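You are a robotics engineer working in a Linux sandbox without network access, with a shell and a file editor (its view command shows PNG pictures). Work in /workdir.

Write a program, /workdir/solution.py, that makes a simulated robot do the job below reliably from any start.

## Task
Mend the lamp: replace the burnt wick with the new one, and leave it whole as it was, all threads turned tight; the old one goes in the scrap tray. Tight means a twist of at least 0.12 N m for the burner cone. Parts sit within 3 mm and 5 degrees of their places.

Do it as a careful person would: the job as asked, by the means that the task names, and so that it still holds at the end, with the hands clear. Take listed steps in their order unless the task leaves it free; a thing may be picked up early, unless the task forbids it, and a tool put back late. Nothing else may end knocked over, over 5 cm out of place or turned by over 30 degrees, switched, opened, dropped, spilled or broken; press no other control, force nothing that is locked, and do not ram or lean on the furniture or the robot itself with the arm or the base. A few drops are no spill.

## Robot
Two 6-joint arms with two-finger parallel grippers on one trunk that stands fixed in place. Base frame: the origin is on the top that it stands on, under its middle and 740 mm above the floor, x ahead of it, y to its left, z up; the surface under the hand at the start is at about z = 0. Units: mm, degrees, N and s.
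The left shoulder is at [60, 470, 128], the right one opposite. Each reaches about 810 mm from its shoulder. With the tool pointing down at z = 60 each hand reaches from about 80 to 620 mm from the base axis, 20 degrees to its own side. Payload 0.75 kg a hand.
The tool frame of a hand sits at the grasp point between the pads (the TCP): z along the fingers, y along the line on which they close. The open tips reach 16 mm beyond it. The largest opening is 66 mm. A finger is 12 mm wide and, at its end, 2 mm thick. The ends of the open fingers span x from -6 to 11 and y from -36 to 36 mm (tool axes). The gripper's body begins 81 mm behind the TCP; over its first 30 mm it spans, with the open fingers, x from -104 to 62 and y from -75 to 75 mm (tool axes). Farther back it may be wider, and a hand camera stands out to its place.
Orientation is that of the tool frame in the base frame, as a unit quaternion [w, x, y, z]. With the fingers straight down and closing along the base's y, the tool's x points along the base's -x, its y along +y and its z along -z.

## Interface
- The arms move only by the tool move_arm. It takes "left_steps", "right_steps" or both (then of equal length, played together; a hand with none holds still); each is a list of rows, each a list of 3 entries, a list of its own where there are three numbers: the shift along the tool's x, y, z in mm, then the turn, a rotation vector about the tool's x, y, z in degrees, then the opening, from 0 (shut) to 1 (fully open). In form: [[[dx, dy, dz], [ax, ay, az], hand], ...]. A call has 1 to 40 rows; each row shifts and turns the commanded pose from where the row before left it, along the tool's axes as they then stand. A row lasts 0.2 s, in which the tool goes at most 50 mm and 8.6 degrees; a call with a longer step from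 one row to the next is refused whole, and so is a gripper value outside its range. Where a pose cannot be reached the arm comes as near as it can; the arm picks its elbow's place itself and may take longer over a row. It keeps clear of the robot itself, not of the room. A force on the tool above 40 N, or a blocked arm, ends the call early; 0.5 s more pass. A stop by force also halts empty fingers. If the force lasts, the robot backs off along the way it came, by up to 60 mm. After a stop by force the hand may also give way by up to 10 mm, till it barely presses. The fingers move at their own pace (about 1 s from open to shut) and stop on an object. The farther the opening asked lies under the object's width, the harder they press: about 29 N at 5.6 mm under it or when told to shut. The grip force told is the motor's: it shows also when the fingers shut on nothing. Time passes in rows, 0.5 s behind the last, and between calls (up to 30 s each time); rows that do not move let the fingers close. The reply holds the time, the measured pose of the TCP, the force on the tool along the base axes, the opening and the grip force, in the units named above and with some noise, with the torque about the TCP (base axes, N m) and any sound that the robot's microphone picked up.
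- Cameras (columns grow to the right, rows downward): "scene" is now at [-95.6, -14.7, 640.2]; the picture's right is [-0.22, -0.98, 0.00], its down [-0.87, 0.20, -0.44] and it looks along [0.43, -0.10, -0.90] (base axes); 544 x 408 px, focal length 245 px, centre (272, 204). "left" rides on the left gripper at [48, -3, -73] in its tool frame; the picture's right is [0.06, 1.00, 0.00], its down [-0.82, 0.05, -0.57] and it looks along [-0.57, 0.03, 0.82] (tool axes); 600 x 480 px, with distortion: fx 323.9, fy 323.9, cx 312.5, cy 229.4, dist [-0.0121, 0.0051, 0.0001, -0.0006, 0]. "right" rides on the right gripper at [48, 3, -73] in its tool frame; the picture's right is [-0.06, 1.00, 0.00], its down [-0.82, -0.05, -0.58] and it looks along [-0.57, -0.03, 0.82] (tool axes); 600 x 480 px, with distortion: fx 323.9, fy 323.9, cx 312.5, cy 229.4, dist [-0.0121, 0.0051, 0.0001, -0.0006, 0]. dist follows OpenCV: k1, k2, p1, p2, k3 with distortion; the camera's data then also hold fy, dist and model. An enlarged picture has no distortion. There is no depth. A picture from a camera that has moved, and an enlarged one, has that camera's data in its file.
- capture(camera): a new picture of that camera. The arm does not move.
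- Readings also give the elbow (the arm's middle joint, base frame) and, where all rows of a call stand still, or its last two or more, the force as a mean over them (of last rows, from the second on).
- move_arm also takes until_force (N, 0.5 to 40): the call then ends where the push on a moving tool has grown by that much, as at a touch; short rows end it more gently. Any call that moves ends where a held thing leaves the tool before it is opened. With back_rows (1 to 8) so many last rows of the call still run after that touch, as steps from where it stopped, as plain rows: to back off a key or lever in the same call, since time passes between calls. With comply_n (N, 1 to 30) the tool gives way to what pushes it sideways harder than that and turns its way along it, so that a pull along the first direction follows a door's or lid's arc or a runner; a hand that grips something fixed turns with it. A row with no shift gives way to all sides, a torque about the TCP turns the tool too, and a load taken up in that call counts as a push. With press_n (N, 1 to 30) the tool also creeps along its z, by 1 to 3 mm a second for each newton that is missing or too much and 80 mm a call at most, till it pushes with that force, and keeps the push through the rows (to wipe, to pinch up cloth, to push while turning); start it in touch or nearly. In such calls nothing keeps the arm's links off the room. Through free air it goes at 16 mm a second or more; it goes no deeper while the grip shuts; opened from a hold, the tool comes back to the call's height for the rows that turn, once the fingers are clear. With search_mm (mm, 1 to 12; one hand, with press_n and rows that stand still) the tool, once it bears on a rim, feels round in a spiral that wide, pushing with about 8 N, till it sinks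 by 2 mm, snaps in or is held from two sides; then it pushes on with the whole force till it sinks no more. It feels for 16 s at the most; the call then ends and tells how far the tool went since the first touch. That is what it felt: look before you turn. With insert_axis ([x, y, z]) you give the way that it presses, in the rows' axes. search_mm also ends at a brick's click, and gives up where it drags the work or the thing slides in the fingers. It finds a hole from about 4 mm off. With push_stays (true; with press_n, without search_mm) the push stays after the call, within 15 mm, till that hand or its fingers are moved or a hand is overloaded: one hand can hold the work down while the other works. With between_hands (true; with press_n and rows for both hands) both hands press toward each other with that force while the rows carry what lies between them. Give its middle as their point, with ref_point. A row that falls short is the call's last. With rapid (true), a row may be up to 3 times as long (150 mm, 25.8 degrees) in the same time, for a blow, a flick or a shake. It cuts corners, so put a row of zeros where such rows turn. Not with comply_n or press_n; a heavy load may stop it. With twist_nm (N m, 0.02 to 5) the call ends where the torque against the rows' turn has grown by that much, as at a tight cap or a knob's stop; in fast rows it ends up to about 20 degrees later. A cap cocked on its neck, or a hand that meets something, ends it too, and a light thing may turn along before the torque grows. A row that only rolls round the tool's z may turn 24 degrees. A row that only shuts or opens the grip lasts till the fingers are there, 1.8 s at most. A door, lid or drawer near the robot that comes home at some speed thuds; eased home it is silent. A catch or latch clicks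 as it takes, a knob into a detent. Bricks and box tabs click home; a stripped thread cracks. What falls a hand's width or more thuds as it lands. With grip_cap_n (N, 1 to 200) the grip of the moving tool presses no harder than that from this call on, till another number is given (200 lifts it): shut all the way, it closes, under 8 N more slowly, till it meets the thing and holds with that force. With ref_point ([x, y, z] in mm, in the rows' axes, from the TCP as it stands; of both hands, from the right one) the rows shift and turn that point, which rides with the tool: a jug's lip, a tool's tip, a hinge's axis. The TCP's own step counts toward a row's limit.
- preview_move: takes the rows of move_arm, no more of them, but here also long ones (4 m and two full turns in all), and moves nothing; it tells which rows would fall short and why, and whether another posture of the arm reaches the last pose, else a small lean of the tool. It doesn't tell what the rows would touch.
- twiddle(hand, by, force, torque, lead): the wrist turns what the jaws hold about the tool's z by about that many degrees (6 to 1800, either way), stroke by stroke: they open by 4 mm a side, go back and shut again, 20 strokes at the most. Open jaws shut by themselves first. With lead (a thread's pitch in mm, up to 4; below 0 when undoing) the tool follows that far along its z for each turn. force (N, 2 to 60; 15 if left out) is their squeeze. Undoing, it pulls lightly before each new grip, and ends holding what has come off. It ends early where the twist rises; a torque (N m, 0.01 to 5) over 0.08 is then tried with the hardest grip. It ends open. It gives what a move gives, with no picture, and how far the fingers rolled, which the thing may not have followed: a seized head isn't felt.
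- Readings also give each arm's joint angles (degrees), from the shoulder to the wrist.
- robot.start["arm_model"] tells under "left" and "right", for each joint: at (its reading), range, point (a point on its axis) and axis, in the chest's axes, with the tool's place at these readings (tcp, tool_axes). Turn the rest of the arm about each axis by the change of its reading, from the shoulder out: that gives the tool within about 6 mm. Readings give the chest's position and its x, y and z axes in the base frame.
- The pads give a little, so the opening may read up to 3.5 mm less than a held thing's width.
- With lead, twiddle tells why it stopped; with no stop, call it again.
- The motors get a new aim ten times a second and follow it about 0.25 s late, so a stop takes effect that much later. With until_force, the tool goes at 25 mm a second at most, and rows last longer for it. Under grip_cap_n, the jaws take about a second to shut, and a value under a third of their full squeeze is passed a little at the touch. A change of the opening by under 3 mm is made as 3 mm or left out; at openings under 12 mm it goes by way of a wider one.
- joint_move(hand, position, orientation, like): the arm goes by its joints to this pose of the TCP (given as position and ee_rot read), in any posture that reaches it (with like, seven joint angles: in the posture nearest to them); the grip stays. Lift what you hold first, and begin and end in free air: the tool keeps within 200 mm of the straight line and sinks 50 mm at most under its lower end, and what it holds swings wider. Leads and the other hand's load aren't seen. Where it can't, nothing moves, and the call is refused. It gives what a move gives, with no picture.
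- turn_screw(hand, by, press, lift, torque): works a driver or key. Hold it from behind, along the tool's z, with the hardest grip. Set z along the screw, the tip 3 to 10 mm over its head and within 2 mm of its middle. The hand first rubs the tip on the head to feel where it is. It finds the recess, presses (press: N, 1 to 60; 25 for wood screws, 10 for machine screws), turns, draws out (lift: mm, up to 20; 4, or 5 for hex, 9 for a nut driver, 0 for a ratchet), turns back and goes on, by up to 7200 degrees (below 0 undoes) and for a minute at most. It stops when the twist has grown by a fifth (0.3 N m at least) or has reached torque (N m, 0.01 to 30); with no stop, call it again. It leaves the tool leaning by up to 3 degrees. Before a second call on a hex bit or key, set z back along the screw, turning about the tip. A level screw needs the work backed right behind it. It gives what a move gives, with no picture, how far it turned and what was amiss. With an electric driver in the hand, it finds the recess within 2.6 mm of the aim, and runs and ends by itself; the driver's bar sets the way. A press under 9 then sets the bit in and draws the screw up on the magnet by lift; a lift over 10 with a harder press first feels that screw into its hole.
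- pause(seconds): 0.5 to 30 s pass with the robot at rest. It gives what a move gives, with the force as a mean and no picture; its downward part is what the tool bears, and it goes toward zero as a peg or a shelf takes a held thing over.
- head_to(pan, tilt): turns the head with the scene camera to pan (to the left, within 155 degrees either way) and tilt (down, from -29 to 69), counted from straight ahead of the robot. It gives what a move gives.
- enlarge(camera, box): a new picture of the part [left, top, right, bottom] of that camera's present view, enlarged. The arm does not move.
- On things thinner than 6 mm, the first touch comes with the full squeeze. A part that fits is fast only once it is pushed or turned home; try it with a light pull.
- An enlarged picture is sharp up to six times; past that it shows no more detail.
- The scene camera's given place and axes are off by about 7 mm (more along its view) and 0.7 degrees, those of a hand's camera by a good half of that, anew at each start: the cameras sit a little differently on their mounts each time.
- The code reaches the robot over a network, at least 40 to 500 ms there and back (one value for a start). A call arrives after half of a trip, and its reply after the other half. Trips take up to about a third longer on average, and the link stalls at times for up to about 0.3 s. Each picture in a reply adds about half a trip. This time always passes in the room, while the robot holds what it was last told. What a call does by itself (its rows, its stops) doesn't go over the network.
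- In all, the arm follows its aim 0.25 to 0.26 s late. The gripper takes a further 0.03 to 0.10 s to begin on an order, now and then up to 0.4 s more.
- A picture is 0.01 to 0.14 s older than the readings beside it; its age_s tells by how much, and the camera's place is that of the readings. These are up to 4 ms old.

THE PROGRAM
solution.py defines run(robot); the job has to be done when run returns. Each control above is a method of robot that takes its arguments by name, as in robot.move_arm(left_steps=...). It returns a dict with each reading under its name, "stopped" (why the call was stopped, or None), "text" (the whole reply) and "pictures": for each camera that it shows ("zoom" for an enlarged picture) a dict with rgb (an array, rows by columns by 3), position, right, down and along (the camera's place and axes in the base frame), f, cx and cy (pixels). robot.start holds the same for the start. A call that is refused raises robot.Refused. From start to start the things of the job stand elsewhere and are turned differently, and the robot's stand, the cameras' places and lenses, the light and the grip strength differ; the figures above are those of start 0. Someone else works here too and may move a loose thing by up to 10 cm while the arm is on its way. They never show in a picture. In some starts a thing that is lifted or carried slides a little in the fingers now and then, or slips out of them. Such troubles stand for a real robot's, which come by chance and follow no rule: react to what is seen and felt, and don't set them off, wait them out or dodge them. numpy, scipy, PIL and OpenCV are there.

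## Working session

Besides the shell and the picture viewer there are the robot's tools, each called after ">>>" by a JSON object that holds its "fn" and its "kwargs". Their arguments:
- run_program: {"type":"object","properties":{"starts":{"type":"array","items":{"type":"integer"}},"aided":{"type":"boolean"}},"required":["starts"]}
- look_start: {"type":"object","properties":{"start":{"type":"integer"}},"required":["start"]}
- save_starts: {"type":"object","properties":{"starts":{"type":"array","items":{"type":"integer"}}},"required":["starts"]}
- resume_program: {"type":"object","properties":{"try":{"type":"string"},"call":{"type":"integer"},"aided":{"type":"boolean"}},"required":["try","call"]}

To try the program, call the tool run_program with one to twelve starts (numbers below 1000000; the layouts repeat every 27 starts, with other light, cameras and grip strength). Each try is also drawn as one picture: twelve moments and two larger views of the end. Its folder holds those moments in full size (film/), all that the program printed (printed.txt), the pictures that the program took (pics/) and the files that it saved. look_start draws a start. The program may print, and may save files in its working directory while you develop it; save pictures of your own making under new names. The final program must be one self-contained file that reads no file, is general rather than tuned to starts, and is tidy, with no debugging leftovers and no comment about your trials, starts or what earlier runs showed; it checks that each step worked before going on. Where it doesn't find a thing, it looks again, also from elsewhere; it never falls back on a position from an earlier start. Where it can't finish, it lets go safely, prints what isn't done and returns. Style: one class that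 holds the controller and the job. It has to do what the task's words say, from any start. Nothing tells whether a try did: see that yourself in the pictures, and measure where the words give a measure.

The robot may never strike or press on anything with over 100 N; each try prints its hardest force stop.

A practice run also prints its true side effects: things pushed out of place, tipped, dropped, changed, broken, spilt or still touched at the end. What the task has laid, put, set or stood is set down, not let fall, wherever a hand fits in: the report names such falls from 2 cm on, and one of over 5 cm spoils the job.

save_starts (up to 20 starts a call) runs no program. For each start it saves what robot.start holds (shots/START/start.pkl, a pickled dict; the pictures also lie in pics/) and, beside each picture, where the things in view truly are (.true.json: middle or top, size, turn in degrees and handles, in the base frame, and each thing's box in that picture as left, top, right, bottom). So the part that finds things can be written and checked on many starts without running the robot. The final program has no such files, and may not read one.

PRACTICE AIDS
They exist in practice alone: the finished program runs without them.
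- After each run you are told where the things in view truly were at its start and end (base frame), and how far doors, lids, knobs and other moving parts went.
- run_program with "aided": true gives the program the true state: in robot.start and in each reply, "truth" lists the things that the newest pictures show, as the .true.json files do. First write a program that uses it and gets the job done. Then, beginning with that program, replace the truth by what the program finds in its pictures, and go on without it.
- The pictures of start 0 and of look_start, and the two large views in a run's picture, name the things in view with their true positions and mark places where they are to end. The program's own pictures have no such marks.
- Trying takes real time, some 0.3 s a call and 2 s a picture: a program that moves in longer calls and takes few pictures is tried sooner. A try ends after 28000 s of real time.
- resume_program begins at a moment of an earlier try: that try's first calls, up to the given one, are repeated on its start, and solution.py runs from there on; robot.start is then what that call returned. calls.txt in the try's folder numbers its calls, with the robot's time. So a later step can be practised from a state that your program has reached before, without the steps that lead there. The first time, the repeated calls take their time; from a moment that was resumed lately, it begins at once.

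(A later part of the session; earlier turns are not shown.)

```bash
cd /workdir && ls && wc -l src/*.py && cat sm.sh && cat lg.sh && diff -r src_031 src | head -200
```

```text
__pycache__
an1.py
an2.py
an3.py
an4.py
an5.py
an6.py
ba.py
build.py
c1.txt
c2.txt
cal
core.py
dbg.py
dev.py
e1.py
e2.py
e3.py
e4.py
ed.py
exp.py
exp2.py
exp3.py
exp_c.py
exp_d.py
exp_s.py
exp_t.py
f1.pkl
f1.py
f1.txt
f2.py
f2.txt
fake.py
fall.py
fall.sh
fin.py
final_029.py
forced.py
k1.py
k2.py
kin.py
kin2.py
lg.sh
lib0.py
log.txt
mkf.py
mont.py
moved.py
moved.sh
o1.py
o1.txt
o2.py
o2.txt
off0.pkl
off27.pkl
pics
pr.sh
prof.py
rec.py
replay.py
runs
shape.py
shots
sm.sh
snap.py
snapf.py
solution.py
src
src_016
src_017
src_023
src_024
src_025
src_026
src_028
src_031
src_032
src_old
src_wip
start0
t1.py
t10.py
t11.py
t12.py
t13.py
t14.py
t15.py
t16.py
t17.py
t18.py
t19.py
t2.py
t20.py
t21.py
t22.py
t23.py
t24.py
t3.py
t4.py
t5.py
t6.py
t7.py
t8.py
t9.py
tab.py
v.png
vis0.py
  114 src/a_head.py
  200 src/b_motion.py
  390 src/c_vision.py
  116 src/d_plan.py
  657 src/e_job.py
 1477 total
#!/bin/bash
# sm.sh RUN : one line per step and mishap
sed -e 's/\[ */[/g; s/  */ /g; s/\. / /g; s/\.\]/]/g' runs/$1/log.txt | awk '
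/=====/{printf "\n%s %s>%s:", $2,$4,$NF; next}
/ turn /{match($0,/-> [0-9]+ [A-Z]/); t=substr($0,RSTART+3,RLENGTH-3); match($0,/tw[-0-9.]+/); printf " %s%s", t, (t+0<20? substr($0,RSTART,RLENGTH):""); next}
/SEAT/{printf " %s", ($2=="True"?"IN":"RIM"); next}
/Error/{printf " [%s]", $0; next}
/^ true/{printf "(%s,%s y%d)", $2,$3,$8; next}
/####/{printf " #%s", $3; next}
/ sits /{match($0,/m[-0-9.]+/); s=$0; sub(/.* sits /,"",s); split(s,a," m"); printf " sits:%s m%s", a[1], substr(a[2],1,4); next}
/measure.* NO /{printf " NO:%s(%s)", $9, $11; next}
{f=0}
END{print ""}' | grep -v '^ NO'
#!/bin/bash
# lg.sh RUN [from-pattern] [lines]
sed -e 's/\[ */[/g; s/  */ /g; s/\. / /g; s/\.\]/]/g; s/ measure / /; s/ left / /; s/ right / /' runs/$1/log.txt | grep -v '^ *File\|^ *\^\|^Traceback' | awk -v p="${2:-.}" '$0~p{f=1} f' | head -${3:-200} | cut -c1-${4:-190}
diff -r src_031/a_head.py src/a_head.py
61c61
<                                 ("cone", 112, 6, 3, 5, 16, 34, 200),
---
>                                 ("cone", 112, 6, 3, 5, 17, 34, 200),
67c67
< CONE_HOLD = 33.5  # height of the grasp point over the cone's foot at which the fingertips clear the lamp
---
> TURNING_HEIGHT = 145.5  # of the grasp point on the seated cone; lower down the fingertips would meet the lamp
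69a70
> CONE_TILTS = (125, 180)  # the cone may also come to rest on its dome
diff -r src_031/e_job.py src/e_job.py
16,17c16,17
<     def stances(self, name, lying=False):
<         """The heights and axes in which a thing may rest on the table."""
---
>     def stances(self, name, tilt=0):
>         """The heights and axes in which a thing may rest on the table at a tilt."""
21,24c21,22
<         if lying:
<             return [(self.foot_height(name, LYING[name]), self.about(2, yaw) @ self.about(1, LYING[name]))
<                     for yaw in range(0, 360, 20)]
<         return [(0, np.eye(3))]
---
>         yaws = range(0, 360, 20) if tilt % 180 else [0]
>         return [(self.foot_height(name, tilt), self.about(2, yaw) @ self.about(1, tilt)) for yaw in yaws]
32,33c30,31
<     def find(self, name, views):
<         """Seek a thing in views, rather upright than lying, and keep its pose; tell whether it was found."""
---
>     def likely_poses(self, name, views, least, sure):
>         """Where views may show a thing, the best first: rather upright than lying, and not inside another thing."""
35,43c33,57
<         if name in LYING and (not found or found[0][0] < 0.8):
<             found += self.search(views, name, self.stances(name, True), 160)
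<         score, pose = max(found, key=lambda each: each[0] + 0.12 * each[1][1][2, 2], default=(0, None))
<         if score < 0.6:
<             return False
<         self.put(name, *pose, sigma=(25, 25, 0.1, 0.05, 0.05, 5))
<         for view in sorted(views, key=lambda view: self.off_centre(view, pose[0] + 50 * UP)):
<             self.measure(view, name, 6 + view.focal[0] * self.wobble(view), loose=(0,) * 6, least=0.45)
<         return True
---
>         if name in LYING and (not found or found[0][0] < sure):
>             found += self.search(views, name, self.stances(name, LYING[name]), 160)
>         found.sort(key=lambda each: -each[0] - 0.12 * each[1][1][2, 2])
>         return [pose for score, pose in found if score > least and (name not in PARTS or self.room(pose[0] + 10 * UP) > -15)]
> 
>     def find(self, name, views):
>         """Seek a thing in views and keep its pose; tell whether it was found."""
>         poses = self.likely_poses(name, views, 0.6, 0.8)
>         if poses:
>             self.put(name, *poses[0], sigma=(25, 25, 0.1, 0.05, 0.05, 5))
>             for view in sorted(views, key=lambda view: self.off_centre(view, poses[0][0] + 50 * UP)):
>                 self.measure(view, name, 6 + view.focal[0] * self.wobble(view), loose=(0,) * 6, least=0.45)
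>         return bool(poses)
> 
>     def find_fallen(self, name, views):
>         """Like find, for a part that may have fallen: the likeliest spots are looked at from close by."""
>         tried = []
>         for pose in self.likely_poses(name, views, 0.5, np.inf):
>             self.put(name, *pose)
>             if len(tried) < 6 and all(np.linalg.norm(self.middle(name) - spot) > 35 for spot in tried):
>                 tried.append(self.middle(name))
>                 if self.examine(name):
>                     return True
>             self.things.pop(name, None)
>         return False
50c64
<     def look_around(self, names):
---
>     def look_around(self, names, fallen=False):
54c68
<             while not self.find(name, views):
---
>             while not (self.find_fallen if fallen else self.find)(name, views):
60a75,76
>                     self.stow(hand)
>                 for hand in HANDS:
126,127c142,143
<         """Look at a part that may have fallen from close by, where it shows which way it stands or lies."""
<         middle, reach = self.middle(name), self.top(name) / 2 + 20
---
>         """Look from close by for a part, and at which way it stands or lies; tell whether it is there."""
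>         middle, reach = self.middle(name), self.top(name) / 2 + 30
130,140c146,155
<         if hand:
<             view, area = self.snap(hand), [(at - reach, at + reach) for at in middle[:2]]
<             found = self.search([view], name, self.stances(name), reach / 2, area)
<             found += self.search([view], name, self.stances(name, True), 2 * reach / 3, area)
<             if name == "cone":
<                 found += self.search([view], name, [(self.top(name), self.about(1, 180))], reach / 3, area)
<             score, pose = max(found, key=lambda each: each[0], default=(0, None))
<             if score < 0.3:
<                 raise LookupError(name, "is not where it was")
<             self.put(name, *pose, sigma=(10, 10, 0.1, 0.05, 0.05, 5))
<             self.measure(view, name, 10, loose=(0,) * 6)
---
>         if not hand:
>             return False
>         view, area, found = self.snap(hand), [(at - reach, at + reach) for at in middle[:2]], []
>         for tilt in (0, LYING[name], *CONE_TILTS * (name == "cone")):
>             found += self.search([view], name, self.stances(name, tilt), reach / (2 if tilt % 180 else 3), area)
>         score, pose = max(found, key=lambda each: each[0], default=(0, None))
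>         if score < (0.3 if name == "chimney" else 0.42):
>             return False
>         self.put(name, *pose, sigma=(10, 10, 0.1, 0.05, 0.05, 5))
>         return self.measure(view, name, 10, loose=(0,) * 6)
164c179
<         stances = [(height + TRAY_FLOOR, axes) for lying in (True, False) for height, axes in self.stances(name, lying)]
---
>         stances = [(height + TRAY_FLOOR, axes) for tilt in (LYING[name], 0) for height, axes in self.stances(name, tilt)]
204,205c219,220
<         if name == "cone" and np.all(axes[..., 2] @ own_axes[:, 2] < -0.99):
<             return point - CONE_HOLD * axes[..., 2]
---
>         if name == "cone" and point[2] > 100:
>             return point - (TURNING_HEIGHT - point[2]) * axes[..., 2]
445c460
<         point = self.where("lamp") + (PARTS["cone"].seat + CONE_HOLD + height) * UP
---
>         point = self.where("lamp") + (TURNING_HEIGHT + height) * UP
513c528
<             self.regrip(hand, min(THREAD_PITCH * turned / 360, THREAD_LENGTH), high)
---
>             self.regrip(hand, 0, high)
537c552
<         for _ in range(10):
---
>         for _ in range(14):
545,547c560
<                     self.look_around([name])
<                     if name in LYING:
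<                         self.examine(name)
---
>                     self.look_around([name], name in LYING)
```

```bash
cd /workdir && cat src/e_job.py
```

```text
    # ----------------------------------------------------------------- finding

    def survey(self):
        """Views of the whole table, from the scene camera and from each free hand."""
        views = []
        for hand in HANDS:
            self.stow(hand)
        for hand in HANDS:
            if not self.held(hand):
                self.fingers(hand, FULL_OPENING)
                for inward in (35, 65, 90) if hand == "left" else (65, 90):
                    self.travel(hand, self.lookout(hand, inward))
                    views.append(self.snap(hand))
        return views + [self.snap("scene")]

    def stances(self, name, tilt=0):
        """The heights and axes in which a thing may rest on the table at a tilt."""
        if name in FACES:
            yaws = range(-140, -39, 10) if name == "leaflet" else range(0, 180, 12)
            return [(0, self.about(2, yaw)) for yaw in yaws]
        yaws = range(0, 360, 20) if tilt % 180 else [0]
        return [(self.foot_height(name, tilt), self.about(2, yaw) @ self.about(1, tilt)) for yaw in yaws]

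    def foot_height(self, name, tilt):
        """How high the middle of a part's foot is when the part touches the ground at a tilt."""
        r, z = self.bands(name)[0].reshape(-1, 2).T
        angle = np.radians(tilt)[..., None]
        return np.max(r * np.sin(angle) - z * np.cos(angle), axis=-1)

    def likely_poses(self, name, views, least, sure):
        """Where views may show a thing, the best first: rather upright than lying, and not inside another thing."""
        found = self.search(views, name, self.stances(name), CELL.get(name, 120))
        if name in LYING and (not found or found[0][0] < sure):
            found += self.search(views, name, self.stances(name, LYING[name]), 160)
        found.sort(key=lambda each: -each[0] - 0.12 * each[1][1][2, 2])
        return [pose for score, pose in found if score > least and (name not in PARTS or self.room(pose[0] + 10 * UP) > -15)]

    def find(self, name, views):
        """Seek a thing in views and keep its pose; tell whether it was found."""
        poses = self.likely_poses(name, views, 0.6, 0.8)
        if poses:
            self.put(name, *poses[0], sigma=(25, 25, 0.1, 0.05, 0.05, 5))
            for view in sorted(views, key=lambda view: self.off_centre(view, poses[0][0] + 50 * UP)):
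                self.measure(view, name, 6 + view.focal[0] * self.wobble(view), loose=(0,) * 6, least=0.45)
        return bool(poses)

    def find_fallen(self, name, views):
        """Like find, for a part that may have fallen: the likeliest spots are looked at from close by."""
        tried = []
        for pose in self.likely_poses(name, views, 0.5, np.inf):
            self.put(name, *pose)
            if len(tried) < 6 and all(np.linalg.norm(self.middle(name) - spot) > 35 for spot in tried):
                tried.append(self.middle(name))
                if self.examine(name):
                    return True
            self.things.pop(name, None)
        return False

    def off_centre(self, view, point):
        """The angle between a camera's line of sight and a point."""
        eye, axes = self.eye(view)
        return np.arccos((point - eye) @ axes[:, 2] / np.linalg.norm(point - eye))

    def look_around(self, names, fallen=False):
        """Find things, looking again from other places if one does not show."""
        views, reaches = self.survey(), [400, 320]
        for name in names:
            while not (self.find_fallen if fallen else self.find)(name, views):
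                if not reaches:
                    if name in BYSTANDERS:
                        break
                    raise RuntimeError(f"the {name} is nowhere to be seen")
                reach = reaches.pop()
                for hand in HANDS:
                    self.stow(hand)
                for hand in HANDS:
                    if not self.held(hand):
                        for inward in (50, 85):
                            self.travel(hand, self.lookout(hand, inward, reach, 320))
                            views.append(self.snap(hand))
                        self.stow(hand)

    def check_load(self, hand):
        """See how a hand holds its load and return the view."""
        view = self.snap(hand)
        self.measure(view, self.held(hand), 25, loose=(3, 0, 6, 0, 3, 0))
        return view

    def sight(self, hand, name, radius=25):
        """Measure a thing with a hand's camera and return the view.

        The cone looks much alike whichever way it rests, so it takes a good match to count as upright.
        """
        view, lies = self.snap(hand), self.lies(name)
        least = 0.45 if name == "cone" and not lies else 0.23
        if not self.measure(view, name, radius, (15, 15, 0, 0, 0, 10 * lies), least):
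            raise LookupError(name, "is not where it was")
        return view

    def pinpoint(self, hand, name):
        """Like sight, for the lamp or the tray, which a hand may see some way off from where other cameras did."""
        view, slot, merits = self.snap(hand), self.slot[name][:2], {}
        believed, loose = self.state[slot], (15, 15, 0, 0, 0, 10 * (name == "tray"))
        for shift in product(range(-44, 45, 22), repeat=2):
            self.state[slot] = believed + shift
            found = self.best_fit(view, name, 24, loose)
            if found and found.merit > 0.29:
                merits[shift] = found.merit + 0.02 * (shift == (0, 0))
        shift = max(merits, key=merits.get, default=(0, 0))
        self.state[slot] = believed + shift
        self.doubt(name, shift)
        if not merits or not self.measure(view, name, 24, loose):
            raise LookupError(name, "is not where it was")
        return view

    def study_load(self, hand, point, axes):
        """Check the load at a tool pose beside this one, where the bare table is behind it."""
        foot = self.local_pose(self.held(hand))[0]
        sight = axes @ (foot - self.mount[hand][0])
        shifts = np.vstack([self.about(2, np.arange(0, 360, 20)) @ (radius, 0, 0) for radius in (80, 130)])
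        points, feet = point + shifts, point + shifts + axes @ foot
        behind = feet + np.multiply.outer(np.linspace(0, 1, 7), sight * feet[0, 2] / -sight[2])[:, None]
        crowded = np.maximum(np.linspace(45, 75, 7)[:, None] - self.room(behind), 0)
        costs = 0.1 * crowded.mean(0) + 0.2 * crowded.max(0) + 0.01 * np.linalg.norm(shifts, axis=1)
        cost, index = self.choose(hand, points, np.array([axes] * len(points)), (0,), self.width(hand), (), costs)
        self.go(hand, points[index] if cost < np.inf else point, axes)
        self.check_load(hand)

    def face(self, hand, name):
        """Go to where a thing is in plain view of a hand's camera; tell whether the hand reaches."""
        height = 190 if name == "tray" else self.top(name) + (90 if name == "lamp" else 45)
        back, height = (210, 250) if self.held(hand) == "shade" else (15, height)
        heading, lean, farther = np.reshape(np.meshgrid(range(0, 360, 15), (0, -15, 15, -30, 30), (0, 50, 100)), (3, -1))
        axes = self.pointing_down(heading, lean)
        points = self.middle(name) + axes @ (back, 0, -height) - farther[:, None] * axes[..., 2]
        cost, index = self.choose(hand, points, axes, (0,), self.width(hand), (), 0.1 * (np.abs(lean) + farther))
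        if cost < np.inf:
            self.go(hand, points[index], axes[index])
        return cost < np.inf

    def examine(self, name):
        """Look from close by for a part, and at which way it stands or lies; tell whether it is there."""
        middle, reach = self.middle(name), self.top(name) / 2 + 30
        hands = sorted(HANDS, key=lambda hand: np.linalg.norm(middle - self.shoulder[hand]))
        hand = next((hand for hand in hands if not self.held(hand) and self.face(hand, name)), None)
        if not hand:
            return False
        view, area, found = self.snap(hand), [(at - reach, at + reach) for at in middle[:2]], []
        for tilt in (0, LYING[name], *CONE_TILTS * (name == "cone")):
            found += self.search([view], name, self.stances(name, tilt), reach / (2 if tilt % 180 else 3), area)
        score, pose = max(found, key=lambda each: each[0], default=(0, None))
        if score < (0.3 if name == "chimney" else 0.42):
            return False
        self.put(name, *pose, sigma=(10, 10, 0.1, 0.05, 0.05, 5))
        return self.measure(view, name, 10, loose=(0,) * 6)

    def sits(self, view, name):
        """Whether a view shows a part upright in its seat; if it is there at all, it counts as on the lamp."""
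        others = [other for other in self.on_lamp if other != name]
        self.stack(others + [name])
        self.measure(view, "lamp", 40)
        self.stack(others)
        self.put(name, *self.seat_pose(name), sigma=(0,) * 6)
        found = self.best_fit(view, name, 12, (1.5, 1.5, 1.5, 1.5, 1.5, 0))
        del self.things[name]
        if not found or found.merit < 0.23:
            return False
        self.stack(others + [name])
        return np.linalg.norm(found.state[self.slot[name]][3:5]) < PARTS[name].tilt

    def in_tray(self, hand, name):
        """Whether a hand's camera, brought over the tray, shows a part in it.

        The tray's dark walls look somewhat like the burnt wick, so near them a better match is needed.
        """
        if not self.face(hand, "tray"):
            return False
        view = self.pinpoint(hand, "tray")
        stances = [(height + TRAY_FLOOR, axes) for tilt in (LYING[name], 0) for height, axes in self.stances(name, tilt)]
        found = self.search([view], name, stances, 120, [(middle - 60, middle + 60) for middle in self.where("tray")[:2]])
        for score, (point, axes) in found:
            inside = -self.distance("tray", (point + self.top(name) / 2 * axes[:, 2]) * (1, 1, 0))
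            if inside > 3 and score > (0.42 if inside > 18 else 0.55):
                return True
        return False

    def middle(self, name):
        """The spot of the table under the middle of a thing."""
        point, axes = self.pose(name)
        return (point + (self.top(name) / 2 if name in PARTS else 0) * axes[:, 2]) * (1, 1, 0)

    def lies(self, name):
        return self.pose(name)[1][2, 2] < 0.7

    # ---------------------------------------------------------------- handling

    def stack(self, parts):
        """Record which parts are on the lamp; they are seen as one thing with it."""
        self.on_lamp = parts
        self.shapes["lamp"] = PROFILES["lamp"] + [[(r, z + PARTS[name].seat, surface) for r, z, surface in line]
                                                  for name in parts for line in PROFILES[name]]

    def top(self, name):
        return self.bands(name)[0][:, 1::2].max()

    def top_without(self, name):
        """Height of the lamp without one of its parts."""
        return max([134] + [PARTS[other].seat + self.top(other) for other in self.on_lamp if other != name])

    def seat_pose(self, name):
        return self.where("lamp") + PARTS[name].seat * UP, np.eye(3)

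    def part_pose(self, name):
        return self.seat_pose(name) if name in self.on_lamp else self.pose(name)

    def grasp_point(self, name, axes, pose=None):
        """Where the grasp point of a tool with these axes has to be to grip a part."""
        point, own_axes = pose or self.part_pose(name)
        if name == "cone" and point[2] > 100:
            return point - (TURNING_HEIGHT - point[2]) * axes[..., 2]
        return point + PARTS[name].grip * own_axes[:, 2] - axes @ (2, 0, 14 if own_axes[2, 2] < 0.7 else 10)

    @staticmethod
    def can_stand(name, upward):
        """Whether a part can be stood on the table while its axis has this direction in the tool frame."""
        return upward[2] < -0.4 and PARTS[name].grip + min(upward @ (x, 0, -93) for x in (-106, 60)) > 8

    def plan_grasp(self, hand, name, lean, pose=None):
        """The best grasp of a part at a pose, or else in its seat, with the fingers at an angle to its axis."""
        point, own_axes = pose or self.seat_pose(name)
        support = name if pose else "lamp"
        axes = own_axes @ self.pointing_down(np.arange(0, 360, 15), lean)
        slant = np.degrees(np.arccos(-axes[:, 2, 2].clip(-1, 1)))
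        costs = 0.03 * (abs(lean) + slant) + 30 * (not self.can_stand(name, own_axes[:, 2] @ axes[0]))
        costs[(np.abs(axes[:, 2, 1]) > 0.05) | (slant > (1 if (name, support) == ("cone", "lamp") else 53))] = np.inf
        points = self.grasp_point(name, axes, (point, own_axes))
        top = max(point[2] + self.top(name) * own_axes[2, 2], self.top_without(name) * (support == "lamp"))
        hover = max(top + 33 - points[0, 2], 40)
        lift = max(hover, (self.top_without(name) + 12 - point[2]) * (support == "lamp"))
        cost, index = self.choose(hand, points, axes, (0, hover, lift), PARTS[name].width + 24, (support, "table"), costs)
        return SimpleNamespace(cost=cost, hand=hand, axes=axes[index], hover=hover, lift=lift, support=support)

    def best_grasp(self, name, wanted):
        """The best grasp by either hand; one after which the part must be set down and gripped anew costs more."""
        pose, grasps = None if name in self.on_lamp else self.pose(name), []
        for hand, lean in product(HANDS if pose else [self.lamp_hand], LEANS):
            grasp = self.plan_grasp(hand, name, lean, pose)
            if hand != wanted:
                grasp.cost += REGRIP_COST
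            elif pose and name != "burnt wick" and grasp.cost < np.inf:
                grasp.cost += min(self.plan_grasp(hand, name, lean).cost if abs(lean) <= 30 else np.inf, REGRIP_COST)
            grasps.append(grasp)
        return min(grasps, key=lambda grasp: grasp.cost)

    def close_on(self, name, grasp):
        """Look at a part from above, go down round it and shut the fingers."""
        hand, axes, part = grasp.hand, grasp.axes, PARTS[name]
        self.fingers(hand, FULL_OPENING)
        self.go(hand, self.grasp_point(name, axes) + grasp.hover * UP, axes)
        self.sight(hand, grasp.support, 70)
        self.move(hand, self.grasp_point(name, axes) + grasp.hover * UP, axes, within=2)
        self.sight(hand, grasp.support)
        self.fingers(hand, part.width + 24)
        self.move(hand, self.grasp_point(name, axes), axes, step=8, within=1.2)
        self.measure(self.snap(hand), grasp.support, 12)
        self.squeeze(hand, name)

    def squeeze(self, hand, name):
        self.relax(hand)
        if abs(self.fingers(hand, 0, grip_cap_n=PARTS[name].squeeze) - PARTS[name].width + 1) > 4.5:
            raise LookupError(name, "has been missed by the fingers")

    def pick(self, name, grasp):
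        """Take a part up and tell which hand holds it."""
        hand, raised = grasp.hand, 0.0
        if name == "cone" and name in self.on_lamp:
            raised = self.unscrew(grasp)
        else:
            self.close_on(name, grasp)
< truncated lines 280-361 >
...:, 2] > 0.99) & ~tried
            costs[alike] += self.hindrance(name, taker, feet[index], axes[index])
            tried |= alike
        self.go(hand, points[index] + 45 * UP, tool_axes[index])
        self.check_load(hand)
        self.set_down(hand, feet[index], axes[index])
        self.sight(hand, name)

    def scrap(self, hand, name):
        """Lay the held wick in the tray, slanting so that it comes to lie; tell whether the hand reaches."""
        yaw, spin, tilt = np.reshape(np.meshgrid(range(0, 360, 15), (0, 180), (30, 38, 70, LYING[name])), (3, -1))
        axes = self.about(2, yaw) @ self.about(1, tilt) @ self.about(2, spin)
        offsets = self.about(2, yaw) @ (-22, 0, TRAY_FLOOR) + np.outer(self.foot_height(name, tilt), UP)
        for looked in (False, True):
            points, tool_axes = self.tool_for(hand, self.where("tray") + offsets, axes)
            costs = 0.1 * np.maximum(38 - tilt, 0) + 100 * np.maximum(tool_axes[:, 2, 2] + 0.7, 0)
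            cost, index = self.choose(hand, points, tool_axes, (0, 60), 30, ("table", "tray"), costs)
            if cost > 8 + 2 * looked:
                return False
            if not looked:
                self.face(hand, "tray")
                self.check_load(hand)
                self.pinpoint(hand, "tray")
        self.go(hand, points[index] + 60 * UP, tool_axes[index])
        self.set_down(hand, self.where("tray") + offsets[index], axes[index])
        del self.things[name]
        if not self.in_tray(hand, name):
            raise LookupError(name, "does not show in the tray")
        return True

    def plan_seating(self, hand, name, above):
        """How to turn the held part so that the hand can lower it onto the lamp; None if it cannot."""
        if hand != self.lamp_hand or self.local_pose(name)[1][2, 2] > (-0.995 if name == "cone" else -0.85):
            return None
        spins = self.about(2, np.arange(0, 360, 10))
        points, axes = self.tool_for(hand, self.seat_pose(name)[0], spins)
        costs = 0.0
        if name == "cone":
            costs = 0.1 * np.abs(self.joints_for(hand, points, axes)[:, 5] - self.stroke_range(hand)[0])
        cost, index = self.choose(hand, points, axes, (0, above), PARTS[name].width + 20, ("lamp",), costs)
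        return spins[index] if cost < np.inf else None

    def fit_on(self, hand, name):
        """Put the held part in its seat, trying a little beside if it meets the rim; tell whether this grip will do."""
        part = PARTS[name]
        above = self.top_without(name) + 12 - part.seat
        for attempt in range(7):
            spin = self.plan_seating(hand, name, above)
            if spin is not None:
                if name == "shade":
                    self.face(hand, "lamp")
                    self.pinpoint(hand, "lamp")
                else:
                    self.study_load(hand, *self.tool_for(hand, self.seat_pose(name)[0] + (above + 10) * UP, spin))
                spin = self.plan_seating(hand, name, above)
            if spin is None:
                return False
            if self.seat(hand, name, spin, above, self.about(2, 137 * attempt) @ (0.9 * np.sqrt(attempt), 0, 0)):
                break
        else:
            return False
        if name == "cone":
            self.screw_on(hand)
        self.release(hand, name, max(self.top_without(name), part.seat + self.top(name)) + 40 - self.tool(hand)[0][2])
        self.doubt("lamp", (1, 1))
        if not self.sits(self.snap(hand), name):
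            raise LookupError(name, "does not sit as it should")
        return True

    def seat(self, hand, name, spin, above, aside):
        """Lower the held part toward its seat from so far above; tell whether it went in, else lift it again."""
        part, rest = PARTS[name], THREAD_LENGTH * (name == "cone")

        def pose(height):
            return self.tool_for(hand, self.seat_pose(name)[0] + aside + height * UP, spin)

        tip = self.local_pose(name)[0]
        self.go(hand, *pose(above))
        if name == "shade":
            self.check_load(hand)
        else:
            self.sight(hand, "lamp", 50)
        self.move(hand, *pose(above), step=8, within=1.5, tip=tip)
        self.move(hand, *pose(rest + part.entry + 8), step=8, within=1.0, tip=tip)
        if name == "shade":
            self.measure(self.check_load(hand), "lamp", 30, loose=(3, 3, 0, 0, 0, 0))
        else:
            self.sight(hand, "lamp", 20)
        self.move(hand, *pose(rest + part.entry + 3), step=8, within=0.7, tip=tip)
        if self.feel_down(hand, *pose(rest), 3 if name == "cone" else 8) < part.gap:
            return True
        self.relax(hand)
        self.move(hand, *pose(above), step=6)
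        return False

    # -------------------------------------------------------------- the thread

    def cone_joints(self, hand, height, spin):
        """Joint readings for gripping the cone, so far above its seat, with the wrist at an angle."""
        point = self.where("lamp") + (TURNING_HEIGHT + height) * UP
        heading = np.degrees(np.arctan2(*(point - self.shoulder[hand])[1::-1]))
        joints = self.joints_for(hand, point, self.pointing_down(heading))
        return joints + np.multiply.outer(spin - joints[5], np.eye(6)[5])

    def stroke_range(self, hand):
        """The widest range through which the wrist can turn over the lamp without meeting anything."""
        spins = np.arange(-150, 151, 10)
        free = self.clearance(hand, self.cone_joints(hand, 0, spins), 50, ("lamp",)) > 3
        runs = np.split(spins, np.flatnonzero(np.diff(free)) + 1)[int(not free[0])::2]
        if not runs:
            raise RuntimeError("there is no room to turn the cone")
        return max(runs, key=len)[[0, -1]]

    def turn(self, hand, by, press, pace, **options):
        """Turn the gripped cone along its thread, pressing the lamp down so that it does not turn too.

        Tells how far the wrist went, whether all the way, the twist at the end and how far the hand sank.
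        """
        start, (point, axes) = self.joints[hand], self.tool(hand)
        change = self.joints_for(hand, point - THREAD_PITCH * by / 360 * UP, axes) - start + by * np.eye(6)[5]
        lead = self.push_lead(hand, -press * UP)
        self.play(hand, np.array([start + lead] * 2))
        count = int(abs(by) / pace) + 1
        done = self.play(hand, start + lead + np.outer(np.r_[1:count + 1, count, count] / count, change), **options)
        twist = self.reading[hand + "_ft_torque"][2]
        self.relax(hand)
        self.state[self.slot["lamp"][:2]] += (self.tool(hand)[0] - point)[:2]
        self.doubt("lamp", (1, 1))
        return SimpleNamespace(angle=abs(self.joints[hand][5] - start[5]), done=done, twist=twist,
                               slide=point[2] - self.tool(hand)[0][2])

    def regrip(self, hand, height, spin):
        """Let the cone go, turn the wrist back well above it and grip it again."""
        self.release(hand, "cone", 30)
        self.follow(hand, self.through([self.joints[hand], self.cone_joints(hand, height + 30, spin)]))
        self.sight(hand, "lamp", 60)
        self.fingers(hand, 56)
        self.move(hand, *self.tool(hand, self.cone_joints(hand, height + 25, spin)), step=6)
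        self.move(hand, *self.tool(hand, self.cone_joints(hand, height, spin)), step=6, within=1.2)
        self.squeeze(hand, "cone")

    def unscrew(self, grasp):
        """Grip the cone, turn it off its thread and lift it a little; tell how far above its seat it is.

        It is loosened in short strokes, for the fingers slide down toward the lamp's spokes while it is tight.
        """
        hand, needed = grasp.hand, THREAD_ANGLE + 90
        low, high = self.stroke_range(hand)
        grasp.axes = self.tool(hand, self.cone_joints(hand, 0, high))[1]
        self.close_on("cone", grasp)
        turned, tight = 0.0, True
        while turned < 4 * THREAD_ANGLE:
            if tight:
                stroke = self.turn(hand, -40, 6, 4)
                tight = stroke.slide > 3 and turned < 60
            else:
                stroke = self.turn(hand, max(low - self.joints[hand][5], turned - needed), 3, 8)
            turned += stroke.angle
            if turned > needed - 10:
                point, grasp.axes = self.tool(hand)
                self.rise(hand, 10, step=5)
                lamp = self.best_fit(self.snap(hand), "lamp", 25, (3, 3, 10, 0, 0, 0))
                if not lamp or self.pose("lamp", lamp.state)[0][2] < 4:
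                    return THREAD_LENGTH + self.tool(hand)[0][2] - point[2]
                self.move(hand, point, step=3)
                self.relax(hand)
                needed += high - low
            self.regrip(hand, 0, high)
        raise RuntimeError("the cone does not come off its thread")

    def screw_on(self, hand):
        """Turn the cone down its thread till it meets its seat, then tighten it."""
        low, high = self.stroke_range(hand)
        turned = 0.0
        del self.things["cone"]
        self.stack(self.on_lamp + ["cone"])
        while turned < 2.5 * THREAD_ANGLE:
            self.regrip(hand, max(THREAD_LENGTH - THREAD_PITCH * turned / 360, 0), low)
            stroke = self.turn(hand, max(high - 20 - self.joints[hand][5], 10), 3, 6, twist_nm=0.1)
            turned += stroke.angle
            if not stroke.done and any(self.turn(hand, by, 5, 2).twist > TIGHT_TWIST for by in (10, 8, 8, 8)):
                if turned < 0.7 * THREAD_ANGLE:
                    raise LookupError("cone", "has jammed on its thread")
                return
        raise LookupError("cone", "does not get tight")

    # ----------------------------------------------------------------- the job

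    def bring(self, name, place):
        """Take a part to the table, the tray or the lamp, by way of the table if it must change hands."""
        wanted, missing = self.lamp_hand, []
        for _ in range(14):
            try:
                while missing:
                    self.recover(missing[-1])
                    missing.pop()
                if name not in self.things and name not in self.on_lamp:
                    if place == "tray" and any(self.in_tray(hand, name) for hand in HANDS):
                        return
                    self.look_around([name], name in LYING)
                hand = self.things[name].hand if name in self.things else None
                if not hand:
                    grasp = self.best_grasp(name, wanted)
                    if grasp.cost == np.inf:
                        self.make_room(name, wanted)
                        continue
                    hand = self.pick(name, grasp)
                if place == "table":
                    return self.park(hand, name, wanted)
                if self.scrap(hand, name) if place == "tray" else self.fit_on(hand, name):
                    return
                if place == "tray":
                    wanted = HANDS[hand == "left"]
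                self.park(hand, name, wanted)
            except LookupError as mishap:
                print("The", *mishap.args)
                missing.append(mishap.args[0])
        raise RuntimeError(f"the {name} could not be brought to the {place}")

    def make_room(self, name, wanted):
        """Move aside a part on the table that keeps the hands from another one."""
        for other in sorted(self.things.keys() & PARTS.keys() - {name}):
            thing = self.things.pop(other)
            helps = self.best_grasp(name, wanted).cost < np.inf
            self.things[other] = thing
            if helps and self.best_grasp(other, self.lamp_hand).cost < np.inf:
                return self.bring(other, "table")
        raise RuntimeError(f"no hand can get at the {name}")

    def back_off(self):
        """Free the fingers of what they have not taken hold of, and draw low hands straight up."""
        for hand in HANDS:
            if not self.held(hand):
                self.fingers(hand, self.width(hand) + 20)
            point, axes = self.tool(hand)
            heights = [height for height in (30, 60, 90, 140) if point[2] + height < 330
                       and self.within_range(self.joints_for(hand, point + height * UP, axes))]
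            if heights:
                self.rise(hand, heights[-1])

    def recover(self, name):
        """After a mishap, find the lamp or the tray again, or see whether a lost part is in its seat."""
        self.back_off()
        if name == "tray":
            return self.look_around([name])
        if name == "lamp" or name in self.on_lamp:
            self.look_around(["lamp"])
            if self.held(self.lamp_hand) and self.face(self.lamp_hand, "lamp"):
                self.pinpoint(self.lamp_hand, "lamp")
            return
        self.things.pop(name, None)
        if all(PARTS[other].seat <= PARTS[name].seat for other in self.on_lamp):
            self.fingers(self.lamp_hand, FULL_OPENING)
            self.face(self.lamp_hand, "lamp")
            self.sits(self.snap(self.lamp_hand), name)

    def prepare(self):
        """Learn how the hands' cameras sit, find everything and choose the hand that works on the lamp."""
        self.stack(["burnt wick", "cone", "chimney", "shade"])
        for hand in HANDS:
            if not self.measure(self.view_of(hand, self.robot.start["pictures"][hand]), "fingers", 40):
                self.travel(hand, self.lookout(hand, 35))
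                self.measure(self.snap(hand), "fingers", 40)
        self.look_around(["lamp", "leaflet", "tray", "block", "new wick"])
        self.lamp_hand = min(HANDS, key=lambda hand: np.linalg.norm(self.where("lamp") - self.shoulder[hand]))

    def withdraw(self):
        """Set down what the hands still hold and draw them back."""
        self.back_off()
        for hand in HANDS:
            if self.held(hand):
                self.park(hand, self.held(hand), hand)
        for hand in HANDS:
            self.stow(hand)

    def attempt(self, action, *arguments):
        """Do a piece of the job and tell whether it worked."""
        try:
            action(*arguments)
        except (RuntimeError, LookupError, ValueError, self.robot.Refused) as trouble:
            print("Trouble:", *trouble.args)
            return False
        return True

    def mend(self):
        """Do the steps in order. Only a burnt wick that is lost on its way to the tray does not stop the rest."""
        undone = list(STEPS)
        for name, place in STEPS if self.attempt(self.prepare) else ():
            if self.attempt(self.bring, name, place):
                undone.remove((name, place))
            elif place != "tray" or name in self.on_lamp or not self.attempt(self.withdraw):
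                break
        self.attempt(self.withdraw)
        if undone:
            print("Not done:", ", ".join(f"{name} to the {place}" for name, place in undone))
        else:
            print("The lamp is mended and the burnt wick is in the tray.")
```

```bash
cd /workdir && sed -n 278,365p src/e_job.py
```

```text
        else:
            self.close_on(name, grasp)
        (point, axes), (tool_point, tool_axes) = self.part_pose(name), self.tool(hand)
        point = point + raised * UP
        grip = (point + PARTS[name].grip * axes[:, 2] - tool_point) @ tool_axes * (1, 0, 1)
        along = axes[:, 2] @ tool_axes
        axes = self.about(1, np.degrees(np.arctan2(along[0], along[2])))
        self.put(name, grip - PARTS[name].grip * axes[:, 2], axes, hand, sigma=(0.8, 0.2, 1.5, 0.3, 0.5, 0))
        self.stack([other for other in self.on_lamp if other != name])
        self.doubt("lamp", (1, 1))
        self.move(hand, tool_point + (grasp.lift - raised) * UP, grasp.axes, step=10)
        return hand

    def tool_for(self, hand, foot, axes):
        """Tool poses at which the held part has its foot and axes so."""
        point, own_axes = self.local_pose(self.held(hand))
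        tool_axes = axes @ own_axes.T
        return foot - tool_axes @ point, tool_axes

    def release(self, hand, name, rise):
        """Open the fingers on a part, a little higher up if they are caught, and draw the hand up."""
        width = PARTS[name].width
        self.relax(hand)
        self.things.pop(self.held(hand), None)
        for _ in range(4):
            if self.fingers(hand, width + 16) > width + 10:
                break
            self.fingers(hand, width + 1)
            self.rise(hand, 4, step=2)
        self.rise(hand, rise, step=8)
        self.fingers(hand, FULL_OPENING)

    def free_spots(self, name, hands, wanted_room):
        """Spots on the table for a part, and what speaks against each."""
        spots = np.array([(x, y, 0.0) for x in range(20, 381, 20) for y in range(-340, 341, 20)])
        room = self.room(spots + 10 * UP) - self.bands(name)[0][:, 0::2].max()
        costs = 0.1 * np.maximum(wanted_room - room, 0) + 0.003 * np.linalg.norm(spots - self.where("lamp"), axis=1)
        for other in self.things.keys() & {"lamp", "tray", "burnt wick", "new wick", "cone"} - {name}:
            needed = 170 if name == "chimney" or other == "lamp" else 110
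            costs += 0.04 * np.maximum(needed - np.linalg.norm(spots - self.where(other), axis=1), 0)
        for hand in hands:
            costs += 0.02 * np.maximum(np.linalg.norm(spots[:, :2] - self.shoulder[hand][:2], axis=1) - 470, 0)
        best = [index for index in np.argsort(costs) if room[index] > 25][:60]
        return spots[best], costs[best]

    def set_down(self, hand, foot, axes):
        """Lower the held part till it rests at a pose, and let it go."""
        name = self.held(hand)
        point, tool_axes = self.tool_for(hand, foot, axes)
        self.move(hand, point + 10 * UP, tool_axes, step=10)
        self.feel_down(hand, point, tool_axes, 15)
        point = np.r_[self.where(name)[:2], foot[2]]
        self.release(hand, name, 50)
        self.put(name, point, axes, sigma=(2, 2, 0.1, 0.05, 0.05, 0))

    def hindrance(self, name, taker, foot, axes):
        """How hard it would be to take up the held part, and those that go under it, if it rested at a pose."""
        held, state, covariance = self.things[name], self.state.copy(), self.covariance.copy()
        self.put(name, foot, axes)
        cost = self.best_grasp(name, taker).cost - REGRIP_COST * (2 if self.lies(name) else 0.6)
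        under = self.things.keys() & list(PARTS)[:list(PARTS).index(name)]
        blocked = any(self.best_grasp(other, self.lamp_hand).cost == np.inf for other in under)
        self.things[name], self.state, self.covariance = held, state, covariance
        return np.clip(cost, 0, 30) + 30 * blocked

    def park(self, hand, name, taker):
        """Stand the held part on a free spot where a hand can take it again.

        A part that is held crosswise is laid down instead, so that it can be gripped at a slant.
        """
        tilt = 0.0 if self.can_stand(name, self.local_pose(name)[1][:, 2]) else float(LYING.get(name, 0))
        spots, costs = self.free_spots(name, {hand, taker}, 130 if tilt else 60)
        spot, yaw, spin = np.reshape(np.meshgrid(range(len(spots)), range(0, 360, 20), (0, 180)[:1 + bool(tilt)]), (3, -1))
        axes = self.about(2, yaw) @ self.about(1, tilt) @ self.about(2, spin)
        feet = spots[spot] + self.foot_height(name, tilt) * UP
        points, tool_axes = self.tool_for(hand, feet, axes)
        costs, tried = costs[spot], np.zeros(len(spot), bool)
        for _ in range(80):
            cost, index = self.choose(hand, points, tool_axes, (0, 45), PARTS[name].width + 24, ("table",), costs)
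            if cost == np.inf:
                raise RuntimeError(f"there is no room to set the {name} down")
            if tried[index]:
                break
            alike = (np.linalg.norm(feet - feet[index], axis=1) < 25) & (axes[:, :, 2] @ axes[index, :, 2] > 0.99) & ~tried
            costs[alike] += self.hindrance(name, taker, feet[index], axes[index])
            tried |= alike
        self.go(hand, points[index] + 45 * UP, tool_axes[index])
        self.check_load(hand)
```

```bash
cd /workdir && cat src/a_head.py && cat an5.py && ls runs | tail -5 && ls runs/032 | head -30
```

```text
"""Replace the burnt wick of an oil lamp with a two-armed robot.

Shade, chimney and burner cone are taken off and stood on the table, the burnt
wick goes into the scrap tray, the new one into the socket, and the lamp is put
together again. The arms' readings are some degrees off, so outlines of the
parts are fitted to the pictures, and one Kalman filter learns both where the
parts are and how arms and cameras err. Units: mm, N, s; angles in degrees.
"""
from itertools import product
from types import SimpleNamespace

import cv2
import numpy as np
from scipy.spatial.transform import Rotation

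HANDS = ("left", "right")
UP = np.array([0.0, 0.0, 1.0])

# The arm: links, safe joint ranges, and how far a command must lead a joint.
UPPER_ARM, UPPER_ARM_BEND, FOREARM, HAND = 305.84, 11.218, 300.0, 199.7
JOINT_LOW = np.array([-170.0, -70.0, 20.0, -110.0, 15.0, -165.0])
JOINT_HIGH = np.array([170.0, 66.0, 165.0, 110.0, 122.0, 165.0])
FRICTION_LEAD = np.array([0.16, 0.68, 0.42, 0.3, 0.24, 0.17])
WEIGHT_LEAD = np.array([0.0, -0.5, 0.1, 0.0, -0.15, 0.0])
DEAD_BAND = np.array([0.1, 0.0, 0.0, 0.2, 0.0, 0.5])  # smaller corrections would only overshoot
STIFFNESS = np.array([2.5, 2.6, 3.3, 0.8, 1.3, 0.3])  # N m per degree
JOINT_PACE = np.array([6.0, 5.0, 5.0, 7.0, 6.0, 8.0])  # degrees per row
FULL_OPENING = 66.0
MAST_TOP = np.array([-100.0, 0.0, 640.0])

# Turned parts as profiles of (radius, height, surface up to this point).
WICK = [(0, 0, ""), (4, 0, "brass"), (4.5, 17.8, "brass"), (8.2, 17.8, "brass"), (8.2, 21, "brass"),
        (5.8, 21, "brass"), (5.8, 42.3, "brass"), (4.5, 42.3, "brass"), (4.4, 50.5, "white"),
        (3.6, 52, "white"), (0, 52, "white")]
PROFILES = {
    "lamp": [
        [(0, 0, ""), (56, 0, "blue"), (56, 6, "blue"), (43, 10.6, "blue"), (21, 18.6, "blue"),
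         (16.7, 28, "blue"), (20.3, 38, "blue"), (40.4, 46.6, "blue"), (46.2, 54, "blue"),
         (46.2, 71.5, "blue"), (40, 78.6, "blue"), (17.7, 91, "blue"), (16.7, 96, "blue"),
         (16, 107.6, "brass"), (26, 109.5, "dark"), (26.4, 122, "dark"), (0, 122, "brass")],
        [(44.6, 125, ""), (56.7, 125, "brass"), (56.7, 134, "brass"), (55, 134, "brass"),
         (55, 127, "brass"), (45, 126.7, "brass"), (44.6, 125, "dark")]],
    "shade": [
        [(52.8, 0, ""), (52.8, 12, "white"), (52, 19, "white"), (49.2, 31, "white"), (44.7, 41.3, "white"),
         (36.7, 52.7, "white"), (28.5, 59.5, "white"), (27, 63, "white"), (27, 76, "white"),
         (24.1, 76, "white"), (0, 76, "plain")]],
    "chimney": [
        [(21, 0, ""), (23, 10, "glass"), (26.6, 22, "glass"), (28.9, 39, "glass"), (26.5, 50, "glass"),
         (20, 68, "glass"), (17.2, 85, "glass"), (17.1, 125, "glass"), (15.5, 125, "glass rim")]],
    "cone": [
        [(0, 0, ""), (12.2, 0, "dark"), (16.7, 0, "brass"), (16.7, 21.5, "brass"), (16.2, 23.7, "brass"),
         (14.2, 28.6, "brass"), (9.1, 32, "brass"), (7.25, 32, "brass"), (0, 32, "dark")]],
    "new wick": [WICK],
    "burnt wick": [[(r, z, "dark") for r, z, _ in WICK]]}

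# For each part: the height of its foot on the lamp and how far above that it enters its seat; the gap
# and the tilt within which it counts as seated; the height, width and force at which it is gripped.
PARTS = {name: SimpleNamespace(**dict(zip(("seat", "entry", "gap", "tilt", "grip", "width", "squeeze"), numbers)))
         for name, *numbers in (("burnt wick", 100, 18, 5, 4, 36, 11.8, 20),
                                ("new wick", 100, 18, 5, 4, 36, 11.8, 20),
                                ("cone", 112, 6, 3, 5, 17, 34, 200),
                                ("chimney", 112, 10, 4, 2, 106, 34, 20),
                                ("shade", 127, 7, 2.3, 2, 69.5, 53, 22))}
THREAD_PITCH, THREAD_LENGTH = 2.0, 4.0
THREAD_ANGLE = 360 * THREAD_LENGTH / THREAD_PITCH
TIGHT_TWIST = 0.24  # N m as read, of which up to 0.06 is the friction of the wrist
TURNING_HEIGHT = 145.5  # of the grasp point on the seated cone; lower down the fingertips would meet the lamp
TRAY_FLOOR = 4.0
LYING = {"new wick": 97, "burnt wick": 97, "cone": 90, "chimney": 97}  # tilt of a part that has fallen over
CONE_TILTS = (125, 180)  # the cone may also come to rest on its dome
LEANS = (-135, -95, -48, -42, -30, -20, -10, 0, 10, 20, 28, 40, 52, 58, 95, 135)  # of the fingers against a part's axis
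REGRIP_COST = 10.0
STEPS = [("shade", "table"), ("chimney", "table"), ("cone", "table"), ("burnt wick", "tray"),
         ("new wick", "lamp"), ("cone", "lamp"), ("chimney", "lamp"), ("shade", "lamp")]

# Square things as faces: half length, (y, z) of two long sides, tint inside against outside.
FACES = {
    "tray": [(65, (-50, 22), (50, 22), (1, 0)), (61.5, (-46.5, 22), (46.5, 22), (-1, 0))],
    "block": [(45, (-19, 27), (19, 27), (0.3, 1))],
    "leaflet": [(210, (-96, 2), (57, 265), (1, 0.1))]}
BYSTANDERS = ("leaflet", "block")  # only to be kept clear of

# The part of the table on which things are sought: x and y limits.
BENCH = (-40, 480), (-380, 560)
CELL = {"lamp": 80, "leaflet": 80, "tray": 160, "block": 160}

# How a surface differs from the table in brightness and warmth.
TINT = {"plain": (0, 0), "white": (4.5, 0.5), "brass": (-0.7, 5.5), "blue": (-1.5, -4),
        "dark": (-5, 0), "glass": (1, 0), "glass rim": (2, 0)}


class LampMender:
    """Moves the arms, watches the parts and does the job.

    A LookupError(thing, what happened) is a mishap after which the thing is
    sought again and the step is tried anew; a RuntimeError ends the job.
    """

    def __init__(self, robot):
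        self.robot = robot
        self.state, self.covariance, self.slot = np.zeros(0), np.zeros((0, 0)), {}
        self.things, self.shapes, self.on_lamp, self.lamp_hand = {}, dict(PROFILES), [], None
        self.shoulder, self.mount, self.joints = {}, {}, {}
        for hand, side in zip(HANDS, (1, -1)):
            self.shoulder[hand] = np.add(robot.start["chest position"], robot.start["arm_model"][hand]["point"][1])
            lens_axes = np.array([(0.0599 * side, 0.9982, 0), (-0.8165, 0.049 * side, -0.5753), (-0.5743, 0.0344 * side, 0.818)])
            self.mount[hand] = np.array([47.85, -2.9 * side, -72.95]), Rotation.from_matrix(lens_axes.T).as_matrix()
            self.track(hand, np.zeros(12), [1, 1, 1.2, 2, 2.5, 2] + [3, 2.5, 4.5] + [0.35] * 3)
        self.track("scene", np.zeros(6), [5] * 3 + [0.5] * 3)
        self.take_in(robot.start)
        self.opening = {hand: 1.0 for hand in HANDS}
        self.way = {hand: np.zeros(6) for hand in HANDS}
        self.command, self.goal, self.last_look = dict(self.joints), dict(self.joints), dict(self.joints)

import glob,re,pickle,sys
import numpy as np
rows=[]
for d in sorted(glob.glob('runs/%s_*'%sys.argv[1])):
    try: L=open(d+'/log.txt').read().split('\n')
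    except: continue
    z=yaw=None
    for i,l in enumerate(L):
        t=re.search(r'tcp \[(.*?)\]',l)
        if 'measure lamp' in l and 'yaw' in l: yaw=float(l.split('yaw')[-1]); xy=np.array(re.search(r'true \[(.*?)\]',l).group(1).split(),float)
        if 'squeeze' in l and t: z=float(t.group(1).split()[2]); w0=float(re.search(r' w (\S+)',l).group(1)); z0=z; acc=0
        m=re.search(r' turn (-?\d+) \((\d+), (\d+)\) -> (\d+)',l)
        if m and 'true' in L[i+1]:
            z1=float(t.group(1).split()[2]); a=float(m.group(4))*np.sign(float(m.group(1))); y1=re.search(r'true \[(.*?)\].*?yaw (\S+)',L[i+1]); xy1=np.array(y1.group(1).split(),float); y1=float(y1.group(2))
            acc+=a
            rows.append((d[5:],a,int(m.group(2)),z1-z+a/180,z1-z0+acc/180,z1,(y1-yaw+180)%360-180,np.linalg.norm(xy1-xy),w0,float(re.search(r' w (\S+)',l).group(1)))); z=z1; yaw=y1; xy=xy1
R=np.array([r[1:] for r in rows])
for nm,sel in (('break',(R[:,0]<0)&(R[:,1]==6)),('undo',(R[:,0]<0)&(R[:,1]==3)),('on',(R[:,0]>0)&(R[:,1]==3)),('tight',(R[:,0]>0)&(R[:,1]>3))):
    print(nm,sel.sum(),'sink pct',np.percentile(R[sel,2],[0,2,10,50,90,100]).round(1),'tot',np.percentile(R[sel,3],[0,2,10,50,90,100]).round(1),'z',np.percentile(R[sel,4],[0,2,10,50,100]).round(1),'yaw',np.percentile(abs(R[sel,5]),[50,90,98,100]),'xy',np.percentile(R[sel,6],[50,90,98,100]).round(1))
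for r in rows:
    if r[4]<-2.5 or abs(r[6])>3.5 or r[7]>4: print(r[0],'a%.0f p%d sink %.1f tot %.1f z %.1f yaw %.0f xy %.0f w %.1f %.1f'%r[1:])
032_start25
032_start3
032_start5
032_start7
032_start9ls: cannot access 'runs/032': No such file or directory
```

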